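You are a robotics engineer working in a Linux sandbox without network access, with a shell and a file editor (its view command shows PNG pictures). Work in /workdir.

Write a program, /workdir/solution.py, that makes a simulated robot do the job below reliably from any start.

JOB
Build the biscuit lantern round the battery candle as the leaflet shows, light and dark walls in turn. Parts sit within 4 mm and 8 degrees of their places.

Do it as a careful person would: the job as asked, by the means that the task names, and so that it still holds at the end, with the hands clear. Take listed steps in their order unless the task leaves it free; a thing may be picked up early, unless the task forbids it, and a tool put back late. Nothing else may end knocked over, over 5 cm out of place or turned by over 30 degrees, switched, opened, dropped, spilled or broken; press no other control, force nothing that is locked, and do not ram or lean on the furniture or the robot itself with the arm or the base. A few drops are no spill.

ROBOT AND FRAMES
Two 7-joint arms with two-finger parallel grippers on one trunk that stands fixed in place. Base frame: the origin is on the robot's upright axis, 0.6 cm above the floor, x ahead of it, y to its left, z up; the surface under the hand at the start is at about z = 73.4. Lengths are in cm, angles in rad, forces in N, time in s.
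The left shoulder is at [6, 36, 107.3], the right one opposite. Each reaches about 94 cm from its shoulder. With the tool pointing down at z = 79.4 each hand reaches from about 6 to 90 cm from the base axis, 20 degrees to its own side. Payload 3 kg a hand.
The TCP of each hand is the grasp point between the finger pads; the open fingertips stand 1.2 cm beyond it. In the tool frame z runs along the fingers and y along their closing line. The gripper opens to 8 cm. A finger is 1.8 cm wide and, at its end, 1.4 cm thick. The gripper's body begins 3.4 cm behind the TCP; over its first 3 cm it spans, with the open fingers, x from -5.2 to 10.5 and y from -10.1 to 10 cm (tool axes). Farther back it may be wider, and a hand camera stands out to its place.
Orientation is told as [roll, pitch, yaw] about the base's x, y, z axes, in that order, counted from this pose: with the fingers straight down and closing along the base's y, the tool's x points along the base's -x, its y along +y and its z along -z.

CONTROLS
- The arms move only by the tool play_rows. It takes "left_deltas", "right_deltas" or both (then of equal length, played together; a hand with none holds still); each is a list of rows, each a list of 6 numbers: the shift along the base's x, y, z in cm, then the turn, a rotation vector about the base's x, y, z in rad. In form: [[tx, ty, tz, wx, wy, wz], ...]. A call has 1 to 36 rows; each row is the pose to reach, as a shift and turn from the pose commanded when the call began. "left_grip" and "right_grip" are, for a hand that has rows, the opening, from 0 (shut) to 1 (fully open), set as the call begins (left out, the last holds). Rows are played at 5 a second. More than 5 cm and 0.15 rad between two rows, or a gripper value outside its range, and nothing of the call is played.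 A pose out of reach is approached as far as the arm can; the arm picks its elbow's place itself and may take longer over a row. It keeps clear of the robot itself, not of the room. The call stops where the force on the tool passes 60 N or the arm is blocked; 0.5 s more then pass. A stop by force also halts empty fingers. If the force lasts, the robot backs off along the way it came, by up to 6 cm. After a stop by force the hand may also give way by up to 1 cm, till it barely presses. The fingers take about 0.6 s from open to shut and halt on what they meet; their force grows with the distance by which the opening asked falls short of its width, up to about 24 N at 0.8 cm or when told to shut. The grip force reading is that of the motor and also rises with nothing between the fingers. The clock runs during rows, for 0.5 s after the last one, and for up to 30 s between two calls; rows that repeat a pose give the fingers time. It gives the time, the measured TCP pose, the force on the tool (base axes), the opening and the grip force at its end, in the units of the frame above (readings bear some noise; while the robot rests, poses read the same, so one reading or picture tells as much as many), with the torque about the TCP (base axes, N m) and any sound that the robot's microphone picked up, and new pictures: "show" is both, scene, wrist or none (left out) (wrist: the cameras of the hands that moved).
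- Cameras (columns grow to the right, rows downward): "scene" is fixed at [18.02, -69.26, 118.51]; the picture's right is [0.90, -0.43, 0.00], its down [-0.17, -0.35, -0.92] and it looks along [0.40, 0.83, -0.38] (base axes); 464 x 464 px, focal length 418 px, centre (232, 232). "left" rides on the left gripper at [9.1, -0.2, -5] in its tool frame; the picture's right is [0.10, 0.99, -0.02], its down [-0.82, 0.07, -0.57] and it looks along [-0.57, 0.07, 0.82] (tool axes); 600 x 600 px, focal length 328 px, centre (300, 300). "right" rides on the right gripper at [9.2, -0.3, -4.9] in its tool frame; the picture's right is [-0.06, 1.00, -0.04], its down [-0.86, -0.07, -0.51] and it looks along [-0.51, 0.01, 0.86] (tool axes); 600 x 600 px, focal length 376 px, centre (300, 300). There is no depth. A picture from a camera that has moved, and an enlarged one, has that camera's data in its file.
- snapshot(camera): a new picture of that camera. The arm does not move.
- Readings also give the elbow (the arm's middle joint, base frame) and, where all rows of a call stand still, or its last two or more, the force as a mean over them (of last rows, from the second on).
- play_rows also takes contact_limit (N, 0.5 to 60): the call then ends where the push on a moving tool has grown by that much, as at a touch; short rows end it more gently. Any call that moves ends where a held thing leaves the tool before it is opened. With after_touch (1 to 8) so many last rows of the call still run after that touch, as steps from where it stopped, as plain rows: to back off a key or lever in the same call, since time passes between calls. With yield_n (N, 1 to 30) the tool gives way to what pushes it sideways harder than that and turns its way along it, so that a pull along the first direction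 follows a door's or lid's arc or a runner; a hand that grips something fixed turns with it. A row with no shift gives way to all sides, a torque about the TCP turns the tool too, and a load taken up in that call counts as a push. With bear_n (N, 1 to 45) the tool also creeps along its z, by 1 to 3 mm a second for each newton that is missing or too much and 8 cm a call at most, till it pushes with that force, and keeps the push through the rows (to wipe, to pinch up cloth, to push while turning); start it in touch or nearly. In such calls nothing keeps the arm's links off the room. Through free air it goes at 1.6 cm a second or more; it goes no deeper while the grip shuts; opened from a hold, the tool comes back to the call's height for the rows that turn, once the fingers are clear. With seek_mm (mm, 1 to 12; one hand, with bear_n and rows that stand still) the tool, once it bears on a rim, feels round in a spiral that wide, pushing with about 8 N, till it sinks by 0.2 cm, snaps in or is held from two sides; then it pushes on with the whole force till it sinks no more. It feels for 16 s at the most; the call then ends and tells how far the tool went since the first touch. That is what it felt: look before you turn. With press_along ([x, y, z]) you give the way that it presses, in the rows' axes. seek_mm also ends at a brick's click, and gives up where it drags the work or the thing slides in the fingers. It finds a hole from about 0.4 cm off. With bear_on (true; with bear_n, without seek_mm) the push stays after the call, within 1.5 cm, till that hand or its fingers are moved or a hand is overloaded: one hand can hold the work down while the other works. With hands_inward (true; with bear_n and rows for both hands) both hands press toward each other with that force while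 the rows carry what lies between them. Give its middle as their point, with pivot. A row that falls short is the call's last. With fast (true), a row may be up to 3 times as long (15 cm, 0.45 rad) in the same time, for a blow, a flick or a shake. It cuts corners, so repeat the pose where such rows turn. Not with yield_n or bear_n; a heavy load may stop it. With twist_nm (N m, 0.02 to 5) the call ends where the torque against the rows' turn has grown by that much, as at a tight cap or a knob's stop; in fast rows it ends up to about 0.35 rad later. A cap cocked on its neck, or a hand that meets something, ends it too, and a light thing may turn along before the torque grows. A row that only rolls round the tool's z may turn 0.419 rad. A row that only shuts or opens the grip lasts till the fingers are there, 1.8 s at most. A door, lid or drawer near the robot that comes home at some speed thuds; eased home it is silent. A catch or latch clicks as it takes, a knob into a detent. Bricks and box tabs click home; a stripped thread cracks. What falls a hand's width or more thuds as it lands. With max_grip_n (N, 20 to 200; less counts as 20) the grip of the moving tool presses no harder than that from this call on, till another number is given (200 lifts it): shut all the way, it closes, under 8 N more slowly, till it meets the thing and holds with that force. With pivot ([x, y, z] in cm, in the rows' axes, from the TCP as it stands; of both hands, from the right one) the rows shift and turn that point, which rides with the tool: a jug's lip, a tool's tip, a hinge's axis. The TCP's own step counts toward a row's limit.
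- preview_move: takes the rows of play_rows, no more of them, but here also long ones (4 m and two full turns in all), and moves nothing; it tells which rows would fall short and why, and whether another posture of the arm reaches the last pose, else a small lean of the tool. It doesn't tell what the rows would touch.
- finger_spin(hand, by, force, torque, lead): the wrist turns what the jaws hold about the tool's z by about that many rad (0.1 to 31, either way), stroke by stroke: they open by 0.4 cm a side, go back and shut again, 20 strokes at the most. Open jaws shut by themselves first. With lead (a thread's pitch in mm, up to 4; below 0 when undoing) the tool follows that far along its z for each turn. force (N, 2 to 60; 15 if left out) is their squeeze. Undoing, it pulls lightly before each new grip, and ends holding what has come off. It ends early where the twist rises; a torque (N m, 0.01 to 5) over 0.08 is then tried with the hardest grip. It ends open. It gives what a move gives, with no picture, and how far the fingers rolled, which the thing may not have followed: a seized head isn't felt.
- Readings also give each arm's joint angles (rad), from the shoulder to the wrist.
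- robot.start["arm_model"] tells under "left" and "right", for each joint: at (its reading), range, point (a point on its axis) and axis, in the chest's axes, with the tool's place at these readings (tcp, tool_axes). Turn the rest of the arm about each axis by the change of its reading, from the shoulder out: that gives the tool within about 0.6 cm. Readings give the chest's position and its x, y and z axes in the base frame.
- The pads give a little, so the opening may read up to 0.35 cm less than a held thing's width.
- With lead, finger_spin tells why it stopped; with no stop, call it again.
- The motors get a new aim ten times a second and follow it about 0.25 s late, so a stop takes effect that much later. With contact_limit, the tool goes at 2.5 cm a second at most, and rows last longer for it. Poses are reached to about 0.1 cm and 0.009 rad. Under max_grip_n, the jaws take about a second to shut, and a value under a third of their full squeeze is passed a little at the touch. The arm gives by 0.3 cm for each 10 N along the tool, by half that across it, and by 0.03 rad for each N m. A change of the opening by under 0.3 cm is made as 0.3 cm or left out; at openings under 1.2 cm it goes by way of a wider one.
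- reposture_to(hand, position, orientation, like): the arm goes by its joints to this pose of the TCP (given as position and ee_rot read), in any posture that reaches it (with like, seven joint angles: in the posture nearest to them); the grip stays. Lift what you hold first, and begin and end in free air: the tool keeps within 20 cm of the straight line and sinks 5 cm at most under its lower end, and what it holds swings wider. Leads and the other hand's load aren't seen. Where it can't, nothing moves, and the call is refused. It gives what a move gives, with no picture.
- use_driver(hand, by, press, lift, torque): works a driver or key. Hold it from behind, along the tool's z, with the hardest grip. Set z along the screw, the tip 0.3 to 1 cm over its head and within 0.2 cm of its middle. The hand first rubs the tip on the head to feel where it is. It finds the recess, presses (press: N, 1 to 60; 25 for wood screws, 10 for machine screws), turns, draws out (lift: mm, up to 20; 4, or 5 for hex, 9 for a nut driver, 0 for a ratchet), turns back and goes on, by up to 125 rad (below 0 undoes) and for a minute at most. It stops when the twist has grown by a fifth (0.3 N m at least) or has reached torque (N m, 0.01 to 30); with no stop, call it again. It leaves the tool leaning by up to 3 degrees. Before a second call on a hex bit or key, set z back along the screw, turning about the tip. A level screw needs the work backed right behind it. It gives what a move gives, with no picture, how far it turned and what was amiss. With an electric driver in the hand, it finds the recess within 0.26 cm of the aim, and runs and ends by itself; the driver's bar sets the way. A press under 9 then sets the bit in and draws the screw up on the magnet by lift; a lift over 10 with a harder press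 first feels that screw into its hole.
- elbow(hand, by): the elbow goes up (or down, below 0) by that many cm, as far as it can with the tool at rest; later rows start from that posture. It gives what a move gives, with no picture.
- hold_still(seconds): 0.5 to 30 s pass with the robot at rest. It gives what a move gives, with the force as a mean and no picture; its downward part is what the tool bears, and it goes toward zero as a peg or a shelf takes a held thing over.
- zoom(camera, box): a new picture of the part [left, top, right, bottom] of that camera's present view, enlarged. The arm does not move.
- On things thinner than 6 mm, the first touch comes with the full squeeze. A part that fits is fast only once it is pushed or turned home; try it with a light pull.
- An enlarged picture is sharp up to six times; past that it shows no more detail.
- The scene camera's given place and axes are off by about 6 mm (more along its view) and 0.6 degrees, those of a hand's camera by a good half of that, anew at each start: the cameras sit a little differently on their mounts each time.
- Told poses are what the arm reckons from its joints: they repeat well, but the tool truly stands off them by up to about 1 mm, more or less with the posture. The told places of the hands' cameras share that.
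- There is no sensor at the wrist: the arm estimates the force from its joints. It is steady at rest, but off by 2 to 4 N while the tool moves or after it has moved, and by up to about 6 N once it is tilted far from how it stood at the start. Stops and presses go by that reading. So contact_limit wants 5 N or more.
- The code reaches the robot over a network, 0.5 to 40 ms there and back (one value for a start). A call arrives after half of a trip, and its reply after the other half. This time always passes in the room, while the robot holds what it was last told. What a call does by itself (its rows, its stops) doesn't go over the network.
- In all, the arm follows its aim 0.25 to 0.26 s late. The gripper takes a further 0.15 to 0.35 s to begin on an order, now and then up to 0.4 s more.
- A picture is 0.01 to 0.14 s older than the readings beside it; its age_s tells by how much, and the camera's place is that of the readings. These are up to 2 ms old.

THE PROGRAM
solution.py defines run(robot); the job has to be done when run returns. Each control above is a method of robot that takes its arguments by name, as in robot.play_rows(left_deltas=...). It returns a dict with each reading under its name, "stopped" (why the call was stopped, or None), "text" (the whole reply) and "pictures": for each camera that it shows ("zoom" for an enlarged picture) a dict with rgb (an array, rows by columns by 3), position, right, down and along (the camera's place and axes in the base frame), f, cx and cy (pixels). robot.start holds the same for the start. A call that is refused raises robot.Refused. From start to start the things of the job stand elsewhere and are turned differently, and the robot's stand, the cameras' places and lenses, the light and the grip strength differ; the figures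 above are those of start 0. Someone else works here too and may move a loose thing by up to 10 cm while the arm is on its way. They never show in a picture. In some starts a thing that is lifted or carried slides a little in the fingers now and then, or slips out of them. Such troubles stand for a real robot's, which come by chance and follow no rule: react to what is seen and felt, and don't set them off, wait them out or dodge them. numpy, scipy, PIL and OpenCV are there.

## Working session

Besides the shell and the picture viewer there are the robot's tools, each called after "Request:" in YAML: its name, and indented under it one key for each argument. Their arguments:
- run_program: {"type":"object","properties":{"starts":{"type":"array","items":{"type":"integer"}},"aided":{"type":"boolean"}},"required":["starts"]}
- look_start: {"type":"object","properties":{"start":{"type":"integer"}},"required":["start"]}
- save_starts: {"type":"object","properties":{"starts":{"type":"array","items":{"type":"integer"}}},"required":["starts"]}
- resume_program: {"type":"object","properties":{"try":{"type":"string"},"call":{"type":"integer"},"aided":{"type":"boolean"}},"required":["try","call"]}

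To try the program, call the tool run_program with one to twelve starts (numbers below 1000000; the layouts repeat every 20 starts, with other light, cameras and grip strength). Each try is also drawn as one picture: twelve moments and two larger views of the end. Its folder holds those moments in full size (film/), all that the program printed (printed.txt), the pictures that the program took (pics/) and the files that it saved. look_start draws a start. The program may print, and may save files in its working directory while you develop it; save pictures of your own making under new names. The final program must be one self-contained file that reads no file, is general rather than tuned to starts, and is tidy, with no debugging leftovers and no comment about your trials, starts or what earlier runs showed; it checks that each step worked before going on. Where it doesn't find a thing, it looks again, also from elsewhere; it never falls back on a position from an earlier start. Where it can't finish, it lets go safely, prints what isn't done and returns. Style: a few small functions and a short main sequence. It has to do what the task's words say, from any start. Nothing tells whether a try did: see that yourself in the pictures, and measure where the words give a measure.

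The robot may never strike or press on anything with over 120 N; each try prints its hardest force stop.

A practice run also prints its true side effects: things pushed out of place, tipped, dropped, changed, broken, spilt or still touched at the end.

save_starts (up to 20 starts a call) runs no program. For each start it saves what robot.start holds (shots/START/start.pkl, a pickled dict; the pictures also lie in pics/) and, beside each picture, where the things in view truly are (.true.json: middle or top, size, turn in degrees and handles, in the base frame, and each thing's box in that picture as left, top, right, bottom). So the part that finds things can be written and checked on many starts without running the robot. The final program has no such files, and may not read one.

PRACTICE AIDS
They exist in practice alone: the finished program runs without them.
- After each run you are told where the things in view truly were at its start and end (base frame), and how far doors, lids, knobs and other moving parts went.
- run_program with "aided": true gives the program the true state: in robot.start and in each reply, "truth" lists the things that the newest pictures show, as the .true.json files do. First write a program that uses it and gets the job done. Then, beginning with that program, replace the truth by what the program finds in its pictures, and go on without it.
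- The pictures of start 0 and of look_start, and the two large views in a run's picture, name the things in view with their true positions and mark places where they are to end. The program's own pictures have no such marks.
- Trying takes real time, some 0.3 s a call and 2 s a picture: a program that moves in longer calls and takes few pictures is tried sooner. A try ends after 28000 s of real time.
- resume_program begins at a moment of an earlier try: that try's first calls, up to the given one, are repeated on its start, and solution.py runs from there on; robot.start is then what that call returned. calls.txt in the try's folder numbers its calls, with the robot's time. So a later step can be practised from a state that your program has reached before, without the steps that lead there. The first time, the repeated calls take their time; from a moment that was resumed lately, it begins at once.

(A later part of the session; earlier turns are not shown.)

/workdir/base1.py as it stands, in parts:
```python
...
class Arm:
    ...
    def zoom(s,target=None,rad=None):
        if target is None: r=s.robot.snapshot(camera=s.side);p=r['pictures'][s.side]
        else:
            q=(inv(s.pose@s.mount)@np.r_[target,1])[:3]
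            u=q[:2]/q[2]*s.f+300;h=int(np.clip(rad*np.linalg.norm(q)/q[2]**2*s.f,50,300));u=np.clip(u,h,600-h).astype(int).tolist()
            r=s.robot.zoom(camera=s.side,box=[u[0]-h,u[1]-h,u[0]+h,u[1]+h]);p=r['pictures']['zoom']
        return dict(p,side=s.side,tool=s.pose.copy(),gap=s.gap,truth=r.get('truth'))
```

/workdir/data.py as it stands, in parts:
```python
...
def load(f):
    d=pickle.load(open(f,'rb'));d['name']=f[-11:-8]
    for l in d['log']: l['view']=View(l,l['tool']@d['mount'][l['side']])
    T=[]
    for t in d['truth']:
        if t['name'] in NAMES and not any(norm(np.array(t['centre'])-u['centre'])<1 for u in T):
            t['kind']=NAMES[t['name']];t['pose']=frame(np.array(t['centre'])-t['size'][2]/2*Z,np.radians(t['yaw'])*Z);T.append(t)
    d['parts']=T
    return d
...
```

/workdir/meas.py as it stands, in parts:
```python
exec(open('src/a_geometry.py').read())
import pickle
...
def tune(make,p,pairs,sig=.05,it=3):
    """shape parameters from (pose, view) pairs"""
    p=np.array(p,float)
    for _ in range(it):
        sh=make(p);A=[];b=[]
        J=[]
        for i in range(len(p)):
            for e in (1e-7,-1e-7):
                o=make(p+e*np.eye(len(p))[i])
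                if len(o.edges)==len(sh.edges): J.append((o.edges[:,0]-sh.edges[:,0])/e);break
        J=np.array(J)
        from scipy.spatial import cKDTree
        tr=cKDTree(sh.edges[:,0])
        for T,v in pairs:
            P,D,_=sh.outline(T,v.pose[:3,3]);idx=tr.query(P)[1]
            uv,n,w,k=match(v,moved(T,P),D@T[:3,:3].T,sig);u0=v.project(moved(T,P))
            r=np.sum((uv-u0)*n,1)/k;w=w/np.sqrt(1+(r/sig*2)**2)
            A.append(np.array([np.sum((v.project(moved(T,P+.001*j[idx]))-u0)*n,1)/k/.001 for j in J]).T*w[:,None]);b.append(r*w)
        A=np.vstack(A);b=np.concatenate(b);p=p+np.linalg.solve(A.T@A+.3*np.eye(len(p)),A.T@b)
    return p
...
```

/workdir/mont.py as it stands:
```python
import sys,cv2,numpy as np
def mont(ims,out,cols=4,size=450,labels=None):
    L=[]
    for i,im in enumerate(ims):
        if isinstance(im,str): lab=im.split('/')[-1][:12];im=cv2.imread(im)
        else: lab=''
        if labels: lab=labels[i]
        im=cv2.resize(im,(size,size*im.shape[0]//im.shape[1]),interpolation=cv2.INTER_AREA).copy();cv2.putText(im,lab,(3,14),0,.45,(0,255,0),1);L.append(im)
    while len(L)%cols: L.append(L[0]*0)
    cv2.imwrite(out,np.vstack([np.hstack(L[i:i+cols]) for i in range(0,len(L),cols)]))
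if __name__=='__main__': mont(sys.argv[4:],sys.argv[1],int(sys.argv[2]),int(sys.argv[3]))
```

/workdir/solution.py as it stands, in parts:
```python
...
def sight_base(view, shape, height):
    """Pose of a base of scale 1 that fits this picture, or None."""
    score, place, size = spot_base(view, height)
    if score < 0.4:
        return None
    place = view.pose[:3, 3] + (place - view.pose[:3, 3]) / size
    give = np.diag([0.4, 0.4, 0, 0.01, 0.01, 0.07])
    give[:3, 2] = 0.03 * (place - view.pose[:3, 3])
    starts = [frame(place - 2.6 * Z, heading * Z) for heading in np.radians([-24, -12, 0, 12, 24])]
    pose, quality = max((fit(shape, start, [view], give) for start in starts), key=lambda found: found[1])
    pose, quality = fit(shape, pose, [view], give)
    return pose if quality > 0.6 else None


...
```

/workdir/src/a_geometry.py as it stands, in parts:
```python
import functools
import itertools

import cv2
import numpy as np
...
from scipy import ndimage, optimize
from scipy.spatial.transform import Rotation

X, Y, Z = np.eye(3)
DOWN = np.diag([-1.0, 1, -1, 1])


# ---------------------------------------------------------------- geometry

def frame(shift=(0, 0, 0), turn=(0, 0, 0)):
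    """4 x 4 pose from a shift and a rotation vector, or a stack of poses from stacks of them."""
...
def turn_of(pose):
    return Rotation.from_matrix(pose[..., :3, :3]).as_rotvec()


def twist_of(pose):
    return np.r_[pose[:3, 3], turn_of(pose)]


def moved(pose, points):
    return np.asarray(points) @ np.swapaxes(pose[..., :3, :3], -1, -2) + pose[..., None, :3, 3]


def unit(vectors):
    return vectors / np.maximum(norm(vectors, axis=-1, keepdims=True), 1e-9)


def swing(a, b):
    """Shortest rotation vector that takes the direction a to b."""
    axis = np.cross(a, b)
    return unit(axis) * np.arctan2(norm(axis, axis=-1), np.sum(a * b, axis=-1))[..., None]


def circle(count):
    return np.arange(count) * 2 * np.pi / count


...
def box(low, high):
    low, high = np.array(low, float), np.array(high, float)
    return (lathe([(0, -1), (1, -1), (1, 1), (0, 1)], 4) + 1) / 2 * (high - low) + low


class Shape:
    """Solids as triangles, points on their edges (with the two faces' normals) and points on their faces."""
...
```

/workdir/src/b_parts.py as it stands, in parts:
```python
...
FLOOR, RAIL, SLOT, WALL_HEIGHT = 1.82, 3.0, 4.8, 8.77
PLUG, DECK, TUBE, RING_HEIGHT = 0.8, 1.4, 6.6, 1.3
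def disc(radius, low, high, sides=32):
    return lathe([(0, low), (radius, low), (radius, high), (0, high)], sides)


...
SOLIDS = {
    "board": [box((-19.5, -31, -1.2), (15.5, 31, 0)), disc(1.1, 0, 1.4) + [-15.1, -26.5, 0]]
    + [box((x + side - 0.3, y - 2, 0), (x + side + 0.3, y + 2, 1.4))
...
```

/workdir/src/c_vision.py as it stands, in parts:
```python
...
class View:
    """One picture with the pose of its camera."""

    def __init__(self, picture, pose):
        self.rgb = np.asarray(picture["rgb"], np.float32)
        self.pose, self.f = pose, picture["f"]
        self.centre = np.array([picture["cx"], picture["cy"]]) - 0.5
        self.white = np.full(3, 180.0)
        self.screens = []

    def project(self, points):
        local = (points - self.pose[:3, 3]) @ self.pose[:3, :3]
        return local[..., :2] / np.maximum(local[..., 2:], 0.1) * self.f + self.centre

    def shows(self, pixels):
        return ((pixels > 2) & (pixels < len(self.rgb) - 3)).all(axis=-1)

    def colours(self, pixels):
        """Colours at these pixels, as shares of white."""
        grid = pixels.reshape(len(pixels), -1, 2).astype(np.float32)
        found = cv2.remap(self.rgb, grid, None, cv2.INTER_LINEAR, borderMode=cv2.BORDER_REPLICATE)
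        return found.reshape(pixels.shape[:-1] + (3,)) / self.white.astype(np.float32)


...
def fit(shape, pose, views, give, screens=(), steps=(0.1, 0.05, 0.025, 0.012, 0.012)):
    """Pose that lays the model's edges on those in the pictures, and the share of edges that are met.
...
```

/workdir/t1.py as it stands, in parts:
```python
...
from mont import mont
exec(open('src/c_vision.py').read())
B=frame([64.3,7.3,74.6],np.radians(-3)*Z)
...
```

View /workdir/v/a.jpg

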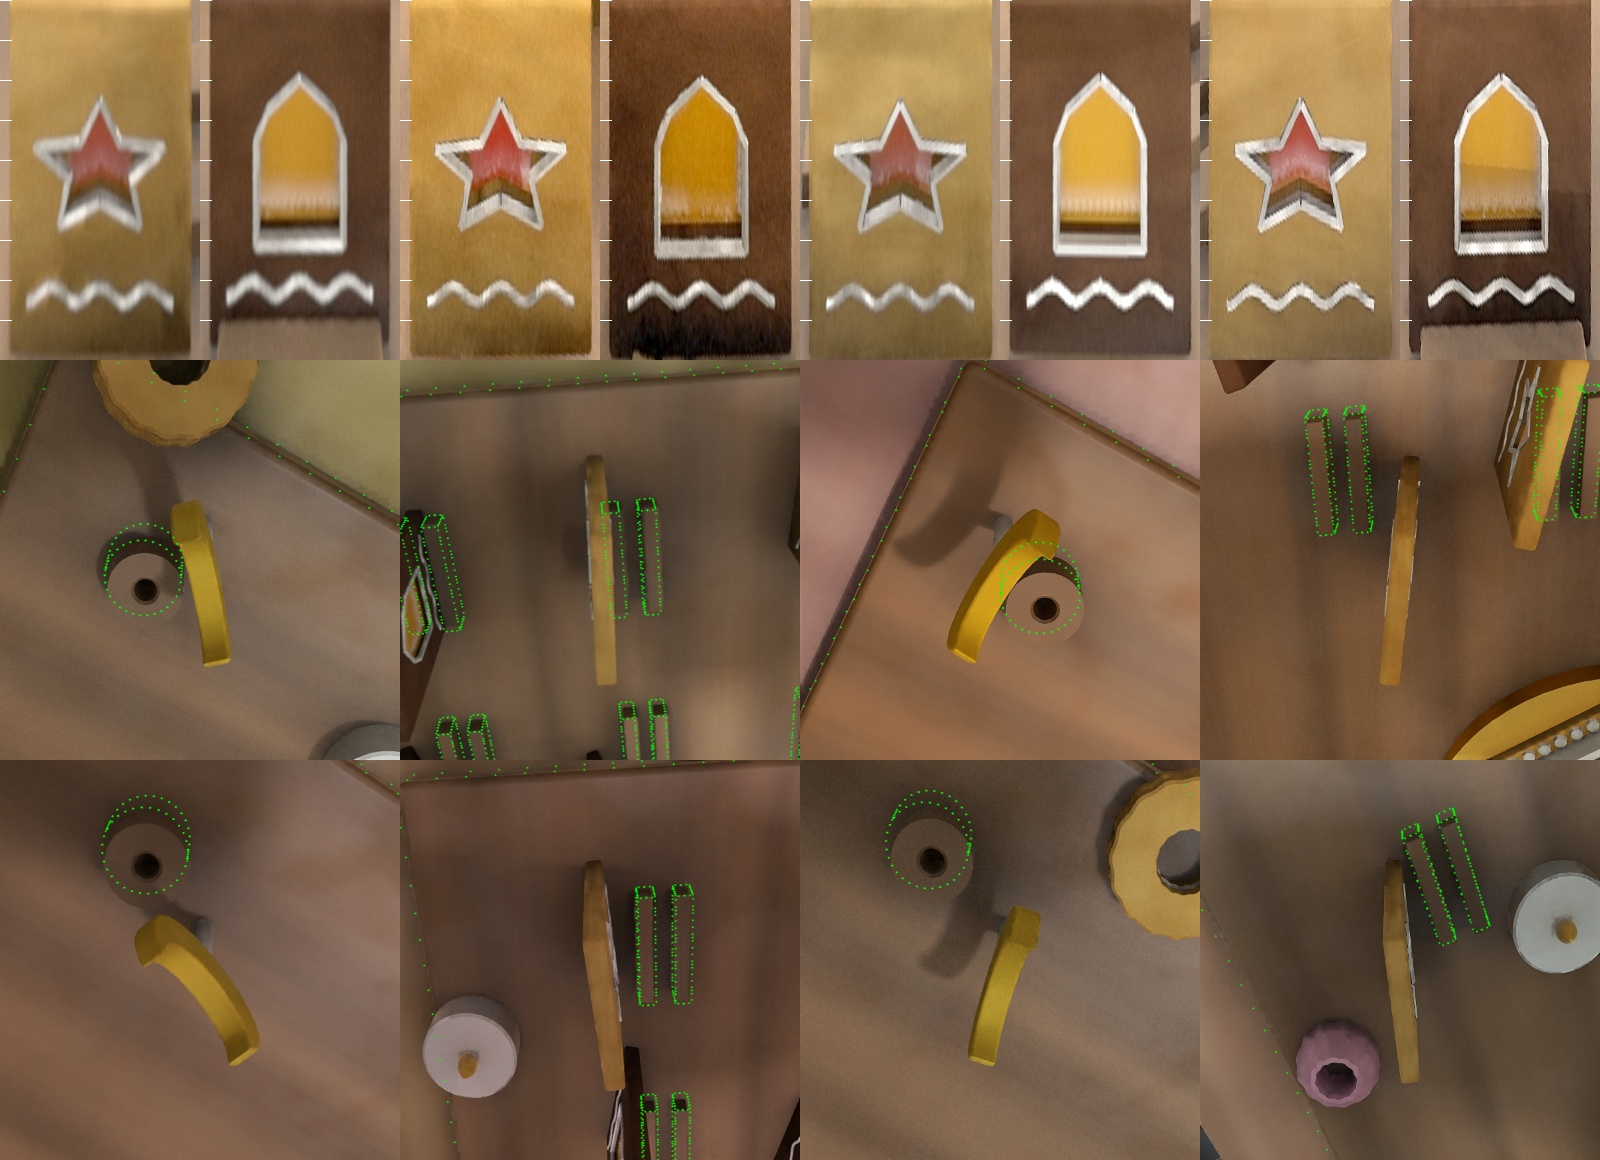

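```bash
cd /workdir && df -h . | tail -1 && du -sh runs && ls runs/008_start101 runs/008_start101/pics | head -14 && sed -i 's/\[-15.1, -26.5, 0\]/[-14.5, -26.5, 0]/' src/b_parts.py &&
python3 - <<'E'
s=open('src/a_geometry.py').read()
s=s.replace("import itertools\n","import itertools\nfrom dataclasses import dataclass\n").replace("from scipy.spatial.transform","from scipy.spatial import cKDTree\nfrom scipy.spatial.transform")
s=s.replace('''DOWN = np.diag([-1.0, 1, -1, 1])
''','''DOWN = np.diag([-1.0, 1, -1, 1])


class Trouble(Exception):
    """A step did not go as planned."""
''')
s=s.replace('''def unit(''','''def raised(pose, height):
    return frame(np.multiply.outer(height, Z)) @ pose


def spun(angle, axis=Z):
    return frame(turn=np.multiply.outer(angle, axis))


def unit(''',1)
open('src/a_geometry.py','w').write(s)
s=open('src/c_vision.py').read()
s=s.replace('''    def __init__(self, picture, pose):''','''    def __init__(self, picture, pose, white, screens):''').replace('''        self.white = np.full(3, 180.0)
        self.screens = []
''','''        self.white, self.screens = white, screens
''').replace('"""One picture with the pose of its camera."""','"""One picture with its camera\'s pose and white, and the triangles of the hands that screen it."""')
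open('src/c_vision.py','w').write(s)
s=open('data.py').read()
s=s.replace("d['mount'][l['side']])","d['mount'][l['side']],np.full(3,180.),[])")
open('data.py','w').write(s)
E
cat >> src/b_parts.py <<'E'
# Grips: height on the part, how much higher the fingers may still take it, and the headings of the hand.
ROUND, FACES, EDGES = circle(24), circle(2), circle(2) + np.pi / 2
WALL_GRIPS, RING_GRIPS = [(7.8, 0.4, FACES), (7.5, 1.35, EDGES)], [(0.65, 1.3, ROUND)]
GRIPS = {"candle": [(1.9, 0.6, ROUND), (2.3, 0.2, ROUND), (0.9, 0.4, ROUND)], "star wall": WALL_GRIPS,
         "arch wall": WALL_GRIPS, "roof": [(4.6, 1.0, ROUND)], "large ring": RING_GRIPS, "small ring": RING_GRIPS,
         "dome": [(0.75, 1.05, ROUND)], "crescent": [(4.1, 0.4, FACES), (4.78, 1.35, EDGES)]}
# Seats: the part that bears it, its offset there, the headings that count, how deep it goes in,
# and how far it may slide home by itself.
SEATS = {"candle": ("base", FLOOR * Z, ROUND, 0.6, 0.1),
         "star wall": ("base", FLOOR * Z - SLOT * X, circle(3), RAIL - FLOOR, 0.1),
         "arch wall": ("base", FLOOR * Z + SLOT * X, circle(3), RAIL - FLOOR, 0.1),
         "roof": ("base", (FLOOR + WALL_HEIGHT - PLUG) * Z, circle(3), PLUG, 0.1),
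         "large ring": ("roof", DECK * Z, ROUND, TUBE - DECK, 1.1),
         "small ring": ("roof", (DECK + RING_HEIGHT) * Z, ROUND, TUBE - DECK - RING_HEIGHT, 1.1),
         "dome": ("roof", (DECK + 2 * RING_HEIGHT) * Z, ROUND, TUBE - DECK - 2 * RING_HEIGHT, 1.1),
         "crescent": ("roof", (TUBE - 2.2) * Z, circle(1), 2.2, 0.6)}
STEPS = ["candle"] + 3 * ["star wall"] + 3 * ["arch wall"] + ["roof", "large ring", "small ring", "dome", "crescent"]


@dataclass(eq=False)
class Thing:
    kind: str
    shape: Shape
    pose: np.ndarray

    @property
    def middle(self):
        return moved(self.pose, [self.shape.middle])[0]
E
cat > src/e_arm.py <<'E'


# ---------------------------------------------------------------- the arms

FINGER = Shape(box((-0.9, 0, -0.7), (0.9, 1.4, 1.2)), box((-1, 0.2, -3.4), (1, 2.4, -0.7)), spacing=0.8)
PALM = Shape(box((-2.3, -10.2, -5), (2.3, 10.2, -3.4)), box((-5.4, -1.8, -8), (-2.3, 1.8, -3.9)), spacing=0.95)
WRIST = Shape(box((-3.2, -10.2, -9.7), (3.2, 10.2, -5)), disc(5, -28, -9.7, 8), spacing=2.5)
CAMERA = Shape(box((-1.9, -2, -3.4), (2.5, 2, 1.1)), box((-6, -0.8, -5), (-1.9, 0.8, -1)), spacing=1.0)


class Arm:
    """One arm with its gripper and hand camera."""

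    def __init__(self, robot, side):
        self.robot, self.side, self.sign = robot, side, 1 if side == "left" else -1
        self.model = {key: np.array(value) for key, value in robot.start["arm_model"][side].items()}
        self.chest = np.array(robot.start["chest position"])
        self.shoulder = self.chest + self.model["point"][0]
        self.home = frame(self.shoulder + [36, 8 * self.sign, 0]) @ DOWN
        self.read(robot.start)
        picture = robot.start["pictures"][side]
        camera = frame(picture["position"])
        camera[:3, :3] = np.transpose([picture["right"], picture["down"], picture["along"]])
        self.mount = inv(self.pose) @ frame(camera[:3, 3], turn_of(camera))
        self.f, self.width, self.white = picture["f"], len(picture["rgb"]), np.full(3, 180.0)
        self.aim, self.other, self.held, self.hold = self.pose, None, None, None

    def read(self, reply):
        turn = Rotation.from_euler("xyz", reply[self.side + "_ee_rot"]).as_rotvec()
        self.pose = frame(reply[self.side + "_position"], turn) @ DOWN
        self.gap = reply[self.side + "_finger_gap"]

    def points(self, gap):
        """Points all over the hand, in the tool's frame."""
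        finger = FINGER.points + gap / 2 * Y
        return np.vstack([finger, finger * [1, -1, 1], PALM.points, WRIST.points, CAMERA.points + self.mount[:3, 3]])

    def screen(self, pose, gap):
        finger = FINGER.triangles + gap / 2 * Y
        return moved(pose, np.vstack([finger, finger * [1, -1, 1], PALM.triangles, WRIST.triangles]))

    def bearing(self, point):
        return np.arctan2(point[..., 1] - self.shoulder[1], point[..., 0] - self.shoulder[0])

    def split(self, pose):
        """Place, lean and heading of the tool; the heading is counted within the wrist's range."""
        lean = swing(-Z, pose[..., :3, 2])
        middle = self.bearing(pose[..., :3, 3] - 20 * pose[..., :3, 2]) + self.sign * self.model["range"][6].mean()
        heading = (turn_of(frame(turn=-lean) @ pose @ DOWN)[..., 2] - middle + np.pi) % (2 * np.pi) - np.pi + middle
        return np.concatenate([pose[..., :3, 3], lean, heading[..., None]], axis=-1)

    def forward(self, joints):
        """Tool poses, and the joints' axes and places, for rows of joint angles."""
        pose, axes, points = frame(np.tile(self.chest, (len(joints), 1))), [], []
        for angle, axis, point in zip((joints - self.model["at"]).T, unit(self.model["axis"]), self.model["point"]):
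            axes.append(pose[:, :3, :3] @ axis)
            points.append(moved(pose, [point])[:, 0])
            pose = pose @ frame(point, angle[:, None] * axis) @ frame(-point)
        tool = frame(self.model["tcp"])
        tool[:3, :3] = self.model["tool_axes"].T
        return pose @ tool, np.array(axes), np.array(points)

    def solve(self, poses):
        """Which poses are reached, elbow up and with room to spare, and points along the arm in each of them."""
        low, high = (self.model["range"] + [0.2, -0.2]).T
        low[3] = 0.85
        bearing = self.bearing(poses[:, :3, 3])
        joints = np.tile([0, 0.4, 0, 1.7, 0, 1.0, 0], (len(poses), 1))
        joints[:, 0], joints[:, 6] = -self.sign * bearing, self.sign * (self.split(poses)[:, 6] - bearing)
        for _ in range(18):
            pose, axes, points = self.forward(joints)
            error = np.c_[(poses - pose)[:, :3, 3] / 30, turn_of(poses @ inv(pose))]
            jacobian = np.concatenate([np.cross(axes, pose[:, :3, 3] - points) / 30, axes], axis=2).transpose(1, 2, 0)
            jacobian[:, :, 2] *= 0.3
            back = jacobian.transpose(0, 2, 1)
            change = (back @ np.linalg.solve(jacobian @ back + 0.003 * np.eye(6), error[..., None]))[..., 0]
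            joints = np.clip(joints + np.clip(change, -0.4, 0.4) * [1, 1, 0.3, 1, 1, 1, 1], low, high)
        hand = moved(poses, [[0, 0, -15], [0, 7, -6], [0, -7, -6], [7, 0, -6], [0, 0, 0]])
        limbs = np.concatenate([np.linspace(points[3], points[5], 6, axis=1), hand], axis=1)
        return norm(error, axis=1) < 0.003, limbs

    def path(self, stops, pace):
        """Poses, one for each row, from the first stop through the others at up to pace cm a row."""
        stops, rows = self.split(np.array(stops)), []
        for start, way in zip(stops, np.diff(stops, axis=0)):
            count = int(np.ceil(max(0.1, norm(way[:3]) / pace, (norm(way[3:6]) + abs(way[6])) / 0.14)))
            rows += [start + way * (i + 1) / count for i in range(count)]
        rows = np.array(rows)
        return frame(rows[:, :3], rows[:, 3:6]) @ spun(rows[:, 6]) @ DOWN

    def play(self, goals, pace, gap=None, **options):
        """Play rows through the goals; gives the reason why they were not reached, or None."""
        poses = self.path([self.aim, *goals], pace)
        if gap is not None:
            options[self.side + "_grip"] = float(np.clip(gap / 8, 0, 1))
        for rows in np.array_split(poses, (len(poses) + 35) // 36):
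            deltas = np.c_[(rows - self.aim)[:, :3, 3], turn_of(rows @ inv(self.aim))]
            reply = self.robot.play_rows(**{self.side + "_deltas": deltas.tolist()}, **options)
            self.read(reply)
            if self.held:
                self.held.pose = self.pose @ self.hold
            miss = twist_of(inv(rows[-1]) @ self.pose)
            if reply["stopped"] or norm(miss[:3]) > 0.5 or norm(miss[3:]) > 0.04:
                self.aim = self.pose
                return reply["stopped"] or "it fell short"
            self.aim = rows[-1] @ frame(0.2 * miss[:3], 0.2 * miss[3:])
        return None

    def move(self, *goals, pace=4.0, **options):
        reason = self.play(goals, pace, **options)
        if reason:
            raise Trouble(f"the {self.side} arm stopped: {reason}")

    def picture(self, target=None, radius=None):
        """The hand camera's whole view, or an enlarged one of a ball round the target."""
        camera, window = self.pose @ self.mount, [0, 0, self.width, self.width]
        if target is not None:
            local = moved(inv(camera), [target])[0]
            half = int(np.clip(radius * norm(local) / local[2] ** 2 * self.f, self.width / 12, self.width / 2))
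            u, v = np.clip(local[:2] / local[2] * self.f + self.width / 2, half, self.width - half).astype(int).tolist()
            window = [u - half, v - half, u + half, v + half]
        picture = self.robot.zoom(camera=self.side, box=window)["pictures"]["zoom"]
        return View(picture, camera, self.white, [arm.screen(arm.pose, arm.gap) for arm in (self, self.other)])

    def facing(self, target, turned, distance):
        """Poses, turned so from pointing down, in which the camera sees the target clear of the fingers."""
        return frame(target) @ turned @ DOWN @ frame(-self.mount[:3, 3] - distance * unit(Z - 0.38 * X))

    def vantage(self, target, heading, distance, lean=0.0):
        """Reachable pose that shows the target to the camera; the tool leans outward as far as it has to."""
        across = np.cross(unit((target - self.shoulder) * [1, 1, 0]), Z)
        poses = self.facing(target, spun(np.arange(lean, 1.0, 0.1), across) @ spun(heading), distance)
        return poses[np.argmax(self.solve(poses)[0])]

    def park(self):
        if norm(self.aim - self.home) > 1:
            self.move(raised(self.aim, max(0, self.home[2, 3] - self.aim[2, 3] - 8)), self.home)
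E
cat > src/f_setup.py <<'E'


# ---------------------------------------------------------------- finding the base and truing the cameras

def spot_base(view, height):
    """How well the white double ring of the base shows on a level plane at this height, where, and how large."""
    cell, best = 0.25, (0, None, 1)
    ground = np.stack(np.meshgrid(np.arange(30, 105, cell), np.arange(-45, 50, cell), height, indexing="ij"), -1)[:, :, 0]
    pixels = view.project(ground)
    blue = ndimage.gaussian_filter(view.colours(pixels)[..., 2] * view.shows(pixels), 1.2)
    spread = np.sqrt(ndimage.uniform_filter(blue ** 2, 61) - ndimage.uniform_filter(blue, 61) ** 2 + 0.002)
    radius = np.hypot(*np.mgrid[-30:31, -30:31]) * cell
    for size in np.arange(0.84, 1.13, 0.02):
        pattern = np.interp(radius / size, [1.5, 2.1, 2.7, 3.5, 4.2, 4.8, 5.5, 6.5], [0, 0.8, 0, 0, 1, 0.6, 1, 0])
        score = cv2.filter2D(blue, -1, (pattern - pattern.mean()) / pattern.std() / pattern.size) / spread
        best = max(best, (score.max(), ground.reshape(-1, 3)[score.argmax()], size), key=lambda found: found[0])
    return best


def seek_base(arms):
    """Rough place of the base's rails, from one outlook after another till they show clearly."""
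    for ahead, aside, heading in (50, 26, 0.5), (56, 12, 0.1), (48, 30, 0), (62, 24, 1.0):
        found = []
        for arm in arms:
            arm.other.park()
            arm.move(frame([ahead, arm.sign * aside, 108], -arm.sign * heading * Z) @ DOWN)
            found.append(spot_base(arm.picture(), TABLE + 4))
        score, place, _ = max(found, key=lambda spot: spot[0])
        if score > 0.6:
            return place
    raise Trouble("the base was not found")


def sight_base(view, shape, height):
    """Pose of a base of scale 1 that fits this picture, or None."""
    score, place, size = spot_base(view, height)
    if score < 0.4:
        return None
    place = view.pose[:3, 3] + (place - view.pose[:3, 3]) / size
    give = np.diag([0.4, 0.4, 0, 0.01, 0.01, 0.07])
    give[:3, 2] = 0.03 * (place - view.pose[:3, 3])
    starts = frame(place - 2.6 * Z) @ spun(np.radians([-24, -12, 0, 12, 24]))
    pose, quality = max((fit(shape, start, [view], give) for start in starts), key=lambda found: found[1])
    pose, quality = fit(shape, max(pose @ spun(circle(6)), key=np.trace), [view], give)
    return pose if quality > 0.6 else None


def sight_all_round(arm, shape, place):
    """(Arm, tool pose, base as the camera sees it) from several sides; the rails also give the camera's white."""
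    rails = moved(spun(circle(6)), [[5.45, y, RAIL] for y in range(-2, 3)]).reshape(-1, 3)
    sightings, whites = [], []
    arm.other.park()
    for heading, distance, lean in (1.2, 25, 0), (0, 42, 0), (0, 30, 0.55), (0, 23, 0), (-1.5, 36, 0.4), (-2.9, 25, 0):
        arm.play([arm.vantage(place, arm.bearing(place) + arm.sign * heading, distance, lean)] * 3, pace=4)
        view = arm.picture(place - Z, 11)
        pose = sight_base(view, shape, place[2])
        if pose is not None:
            sightings.append((arm, arm.pose, inv(view.pose) @ pose))
            whites.append(view.colours(view.project(moved(pose, rails))) * view.white)
    if len(sightings) < 3:
        raise Trouble("the base does not show clearly")
    arm.white = np.percentile(np.vstack(whites), 75, axis=0)
    return sightings


def true_up(arms, sightings):
    """Pose and scale of the base on which the sightings agree once the cameras' mounts are corrected."""
    def errors(x):
        mounts = {arm: arm.mount @ frame(fix[:3], fix[3:]) for arm, fix in zip(arms, x[5:].reshape(2, 6))}
        misses = [twist_of(inv(frame(x[:3], x[3] * Z)) @ tool @ mounts[arm] @ frame(seen[:3, 3] * x[4], turn_of(seen)))
                  for arm, tool, seen in sightings]
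        return np.r_[np.ravel(misses / np.repeat([0.03, 0.0015], 3)), x[5:] / np.repeat([0.3, 0.006] * 2, 3)]

    arm, tool, seen = sightings[0]
    start = np.r_[twist_of(tool @ arm.mount @ seen)[[0, 1, 2, 5]], 1, np.zeros(12)]
    x = optimize.least_squares(errors, start, loss="soft_l1", f_scale=1.5, x_scale="jac").x
    if np.percentile(abs(errors(x)), 85) > 6:
        raise Trouble("the views of the base do not agree")
    for arm, fix in zip(arms, x[5:].reshape(2, 6)):
        arm.mount = arm.mount @ frame(fix[:3], fix[3:])
    return frame(x[:3], x[3] * Z), x[4]
E
sed -i 's/^DOWN = .*/&\nTABLE = 73.4/' src/a_geometry.py
```

```text
/dev/vda        252G  2.8G   79G   4% /
1.3G	runs
runs/008_start101:
calls.txt
film
film.png
log.pkl
log.txt
pics
printed.txt
solution.py

runs/008_start101/pics:
000_left.json
000_left.png
000_right.json
```

```bash
cd /workdir && wc -l src/*.py && cat src/*.py > /tmp/x.py && python3 -c "
import sys;sys.path.insert(0,'/tmp');import x
print([len(s.points) for s in (x.FINGER,x.PALM,x.WRIST,x.CAMERA)])" && head -qn1 runs/00[68]_start1??/log.txt | sed 's/np.float..//g' | cut -c1-150
```

```text
  127 src/a_geometry.py
   75 src/b_parts.py
   97 src/c_vision.py
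   74 src/d_find.py
  137 src/e_arm.py
   81 src/f_setup.py
  591 total
[254, 1228, 635, 422]
[((0.84323525), array([64.5 ,  7.25, 77.4 ])), ((0.8141794), array([64.25,  7.25, 77.4 ]))]
[((0.7913145), array([69.25, 19.  , 77.4 ])), ((0.7836737), array([69.25, 20.  , 77.4 ]))]
[((0.8071158), array([58.5 , 16.25, 77.4 ])), ((0.81111866), array([58.25, 16.5 , 77.4 ]))]
[((0.8154326), array([65. ,  1. , 77.4])), ((0.83476436), array([64.75,  0.75, 77.4 ]))]
[((0.8266232), array([66.75,  0.5 , 77.4 ])), ((0.8114091), array([66.25,  0.  , 77.4 ]))]
[((0.8409629), array([59. , 14.5, 77.4])), ((0.83131474), array([58.5 , 14.25, 77.4 ]))]
[((0.78086483), array([74.5, 15. , 77.4])), ((0.8048268), array([75.5, 16.5, 77.4]))]
[((0.8078944), array([65.25,  1.75, 77.4 ])), ((0.8332193), array([65.75,  3.25, 77.4 ]))]
[((0.7995667), array([68.5 , -1.75, 77.4 ])), ((0.8064215), array([69. , -2. , 77.4]))]
[((0.79644185), array([68.5, -3.5, 77.4])), ((0.82741505), array([68.5, -3.5, 77.4]))]
[((0.7940576), array([69.5 , 19.25, 77.4 ]), (1.08)), ((0.77735823), array([69.25, 20.  , 77.4 ]), (1.08))]
[((0.8306112), array([66.75,  0.5 , 77.4 ]), (1.0)), ((0.80965614), array([66.5 ,  0.25, 77.4 ]), (1.0))]
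[((0.82666564), array([70.5, -3. , 77.4]), (1.04)), ((0.8355677), array([69.75, -2.75, 77.4 ]), (1.0))]
[((0.79446), array([74.5, 15. , 77.4]), (1.04)), ((0.81202704), array([75.5, 16.5, 77.4]), (1.04))]
[((0.79271823), array([73.75,  2.5 , 77.4 ]), (1.0)), ((0.82622075), array([74.5 ,  2.75, 77.4 ]), (1.0))]
[((0.7804198), array([72.25,  4.  , 77.4 ]), (1.06)), ((0.8213858), array([71.25,  4.75, 77.4 ]), (1.02))]
[((0.8217557), array([69. , 15. , 77.4]), (0.9800000000000001)), ((0.8233714), array([68.75, 14.25, 77.4 ]), (0.9400000000000001))]
[((0.8286999), array([72.5, 11.5, 77.4]), (1.0)), ((0.79068846), array([72.5, 11.5, 77.4]), (1.0))]
[((0.7969272), array([77.5 , -6.25, 77.4 ]), (1.08)), ((0.7730978), array([78.75, -4.5 , 77.4 ]), (1.12))]
[((0.82498753), array([69.75,  3.5 , 77.4 ]), (1.04)), ((0.7867069), array([69. ,  3.5, 77.4]), (1.02))]
```

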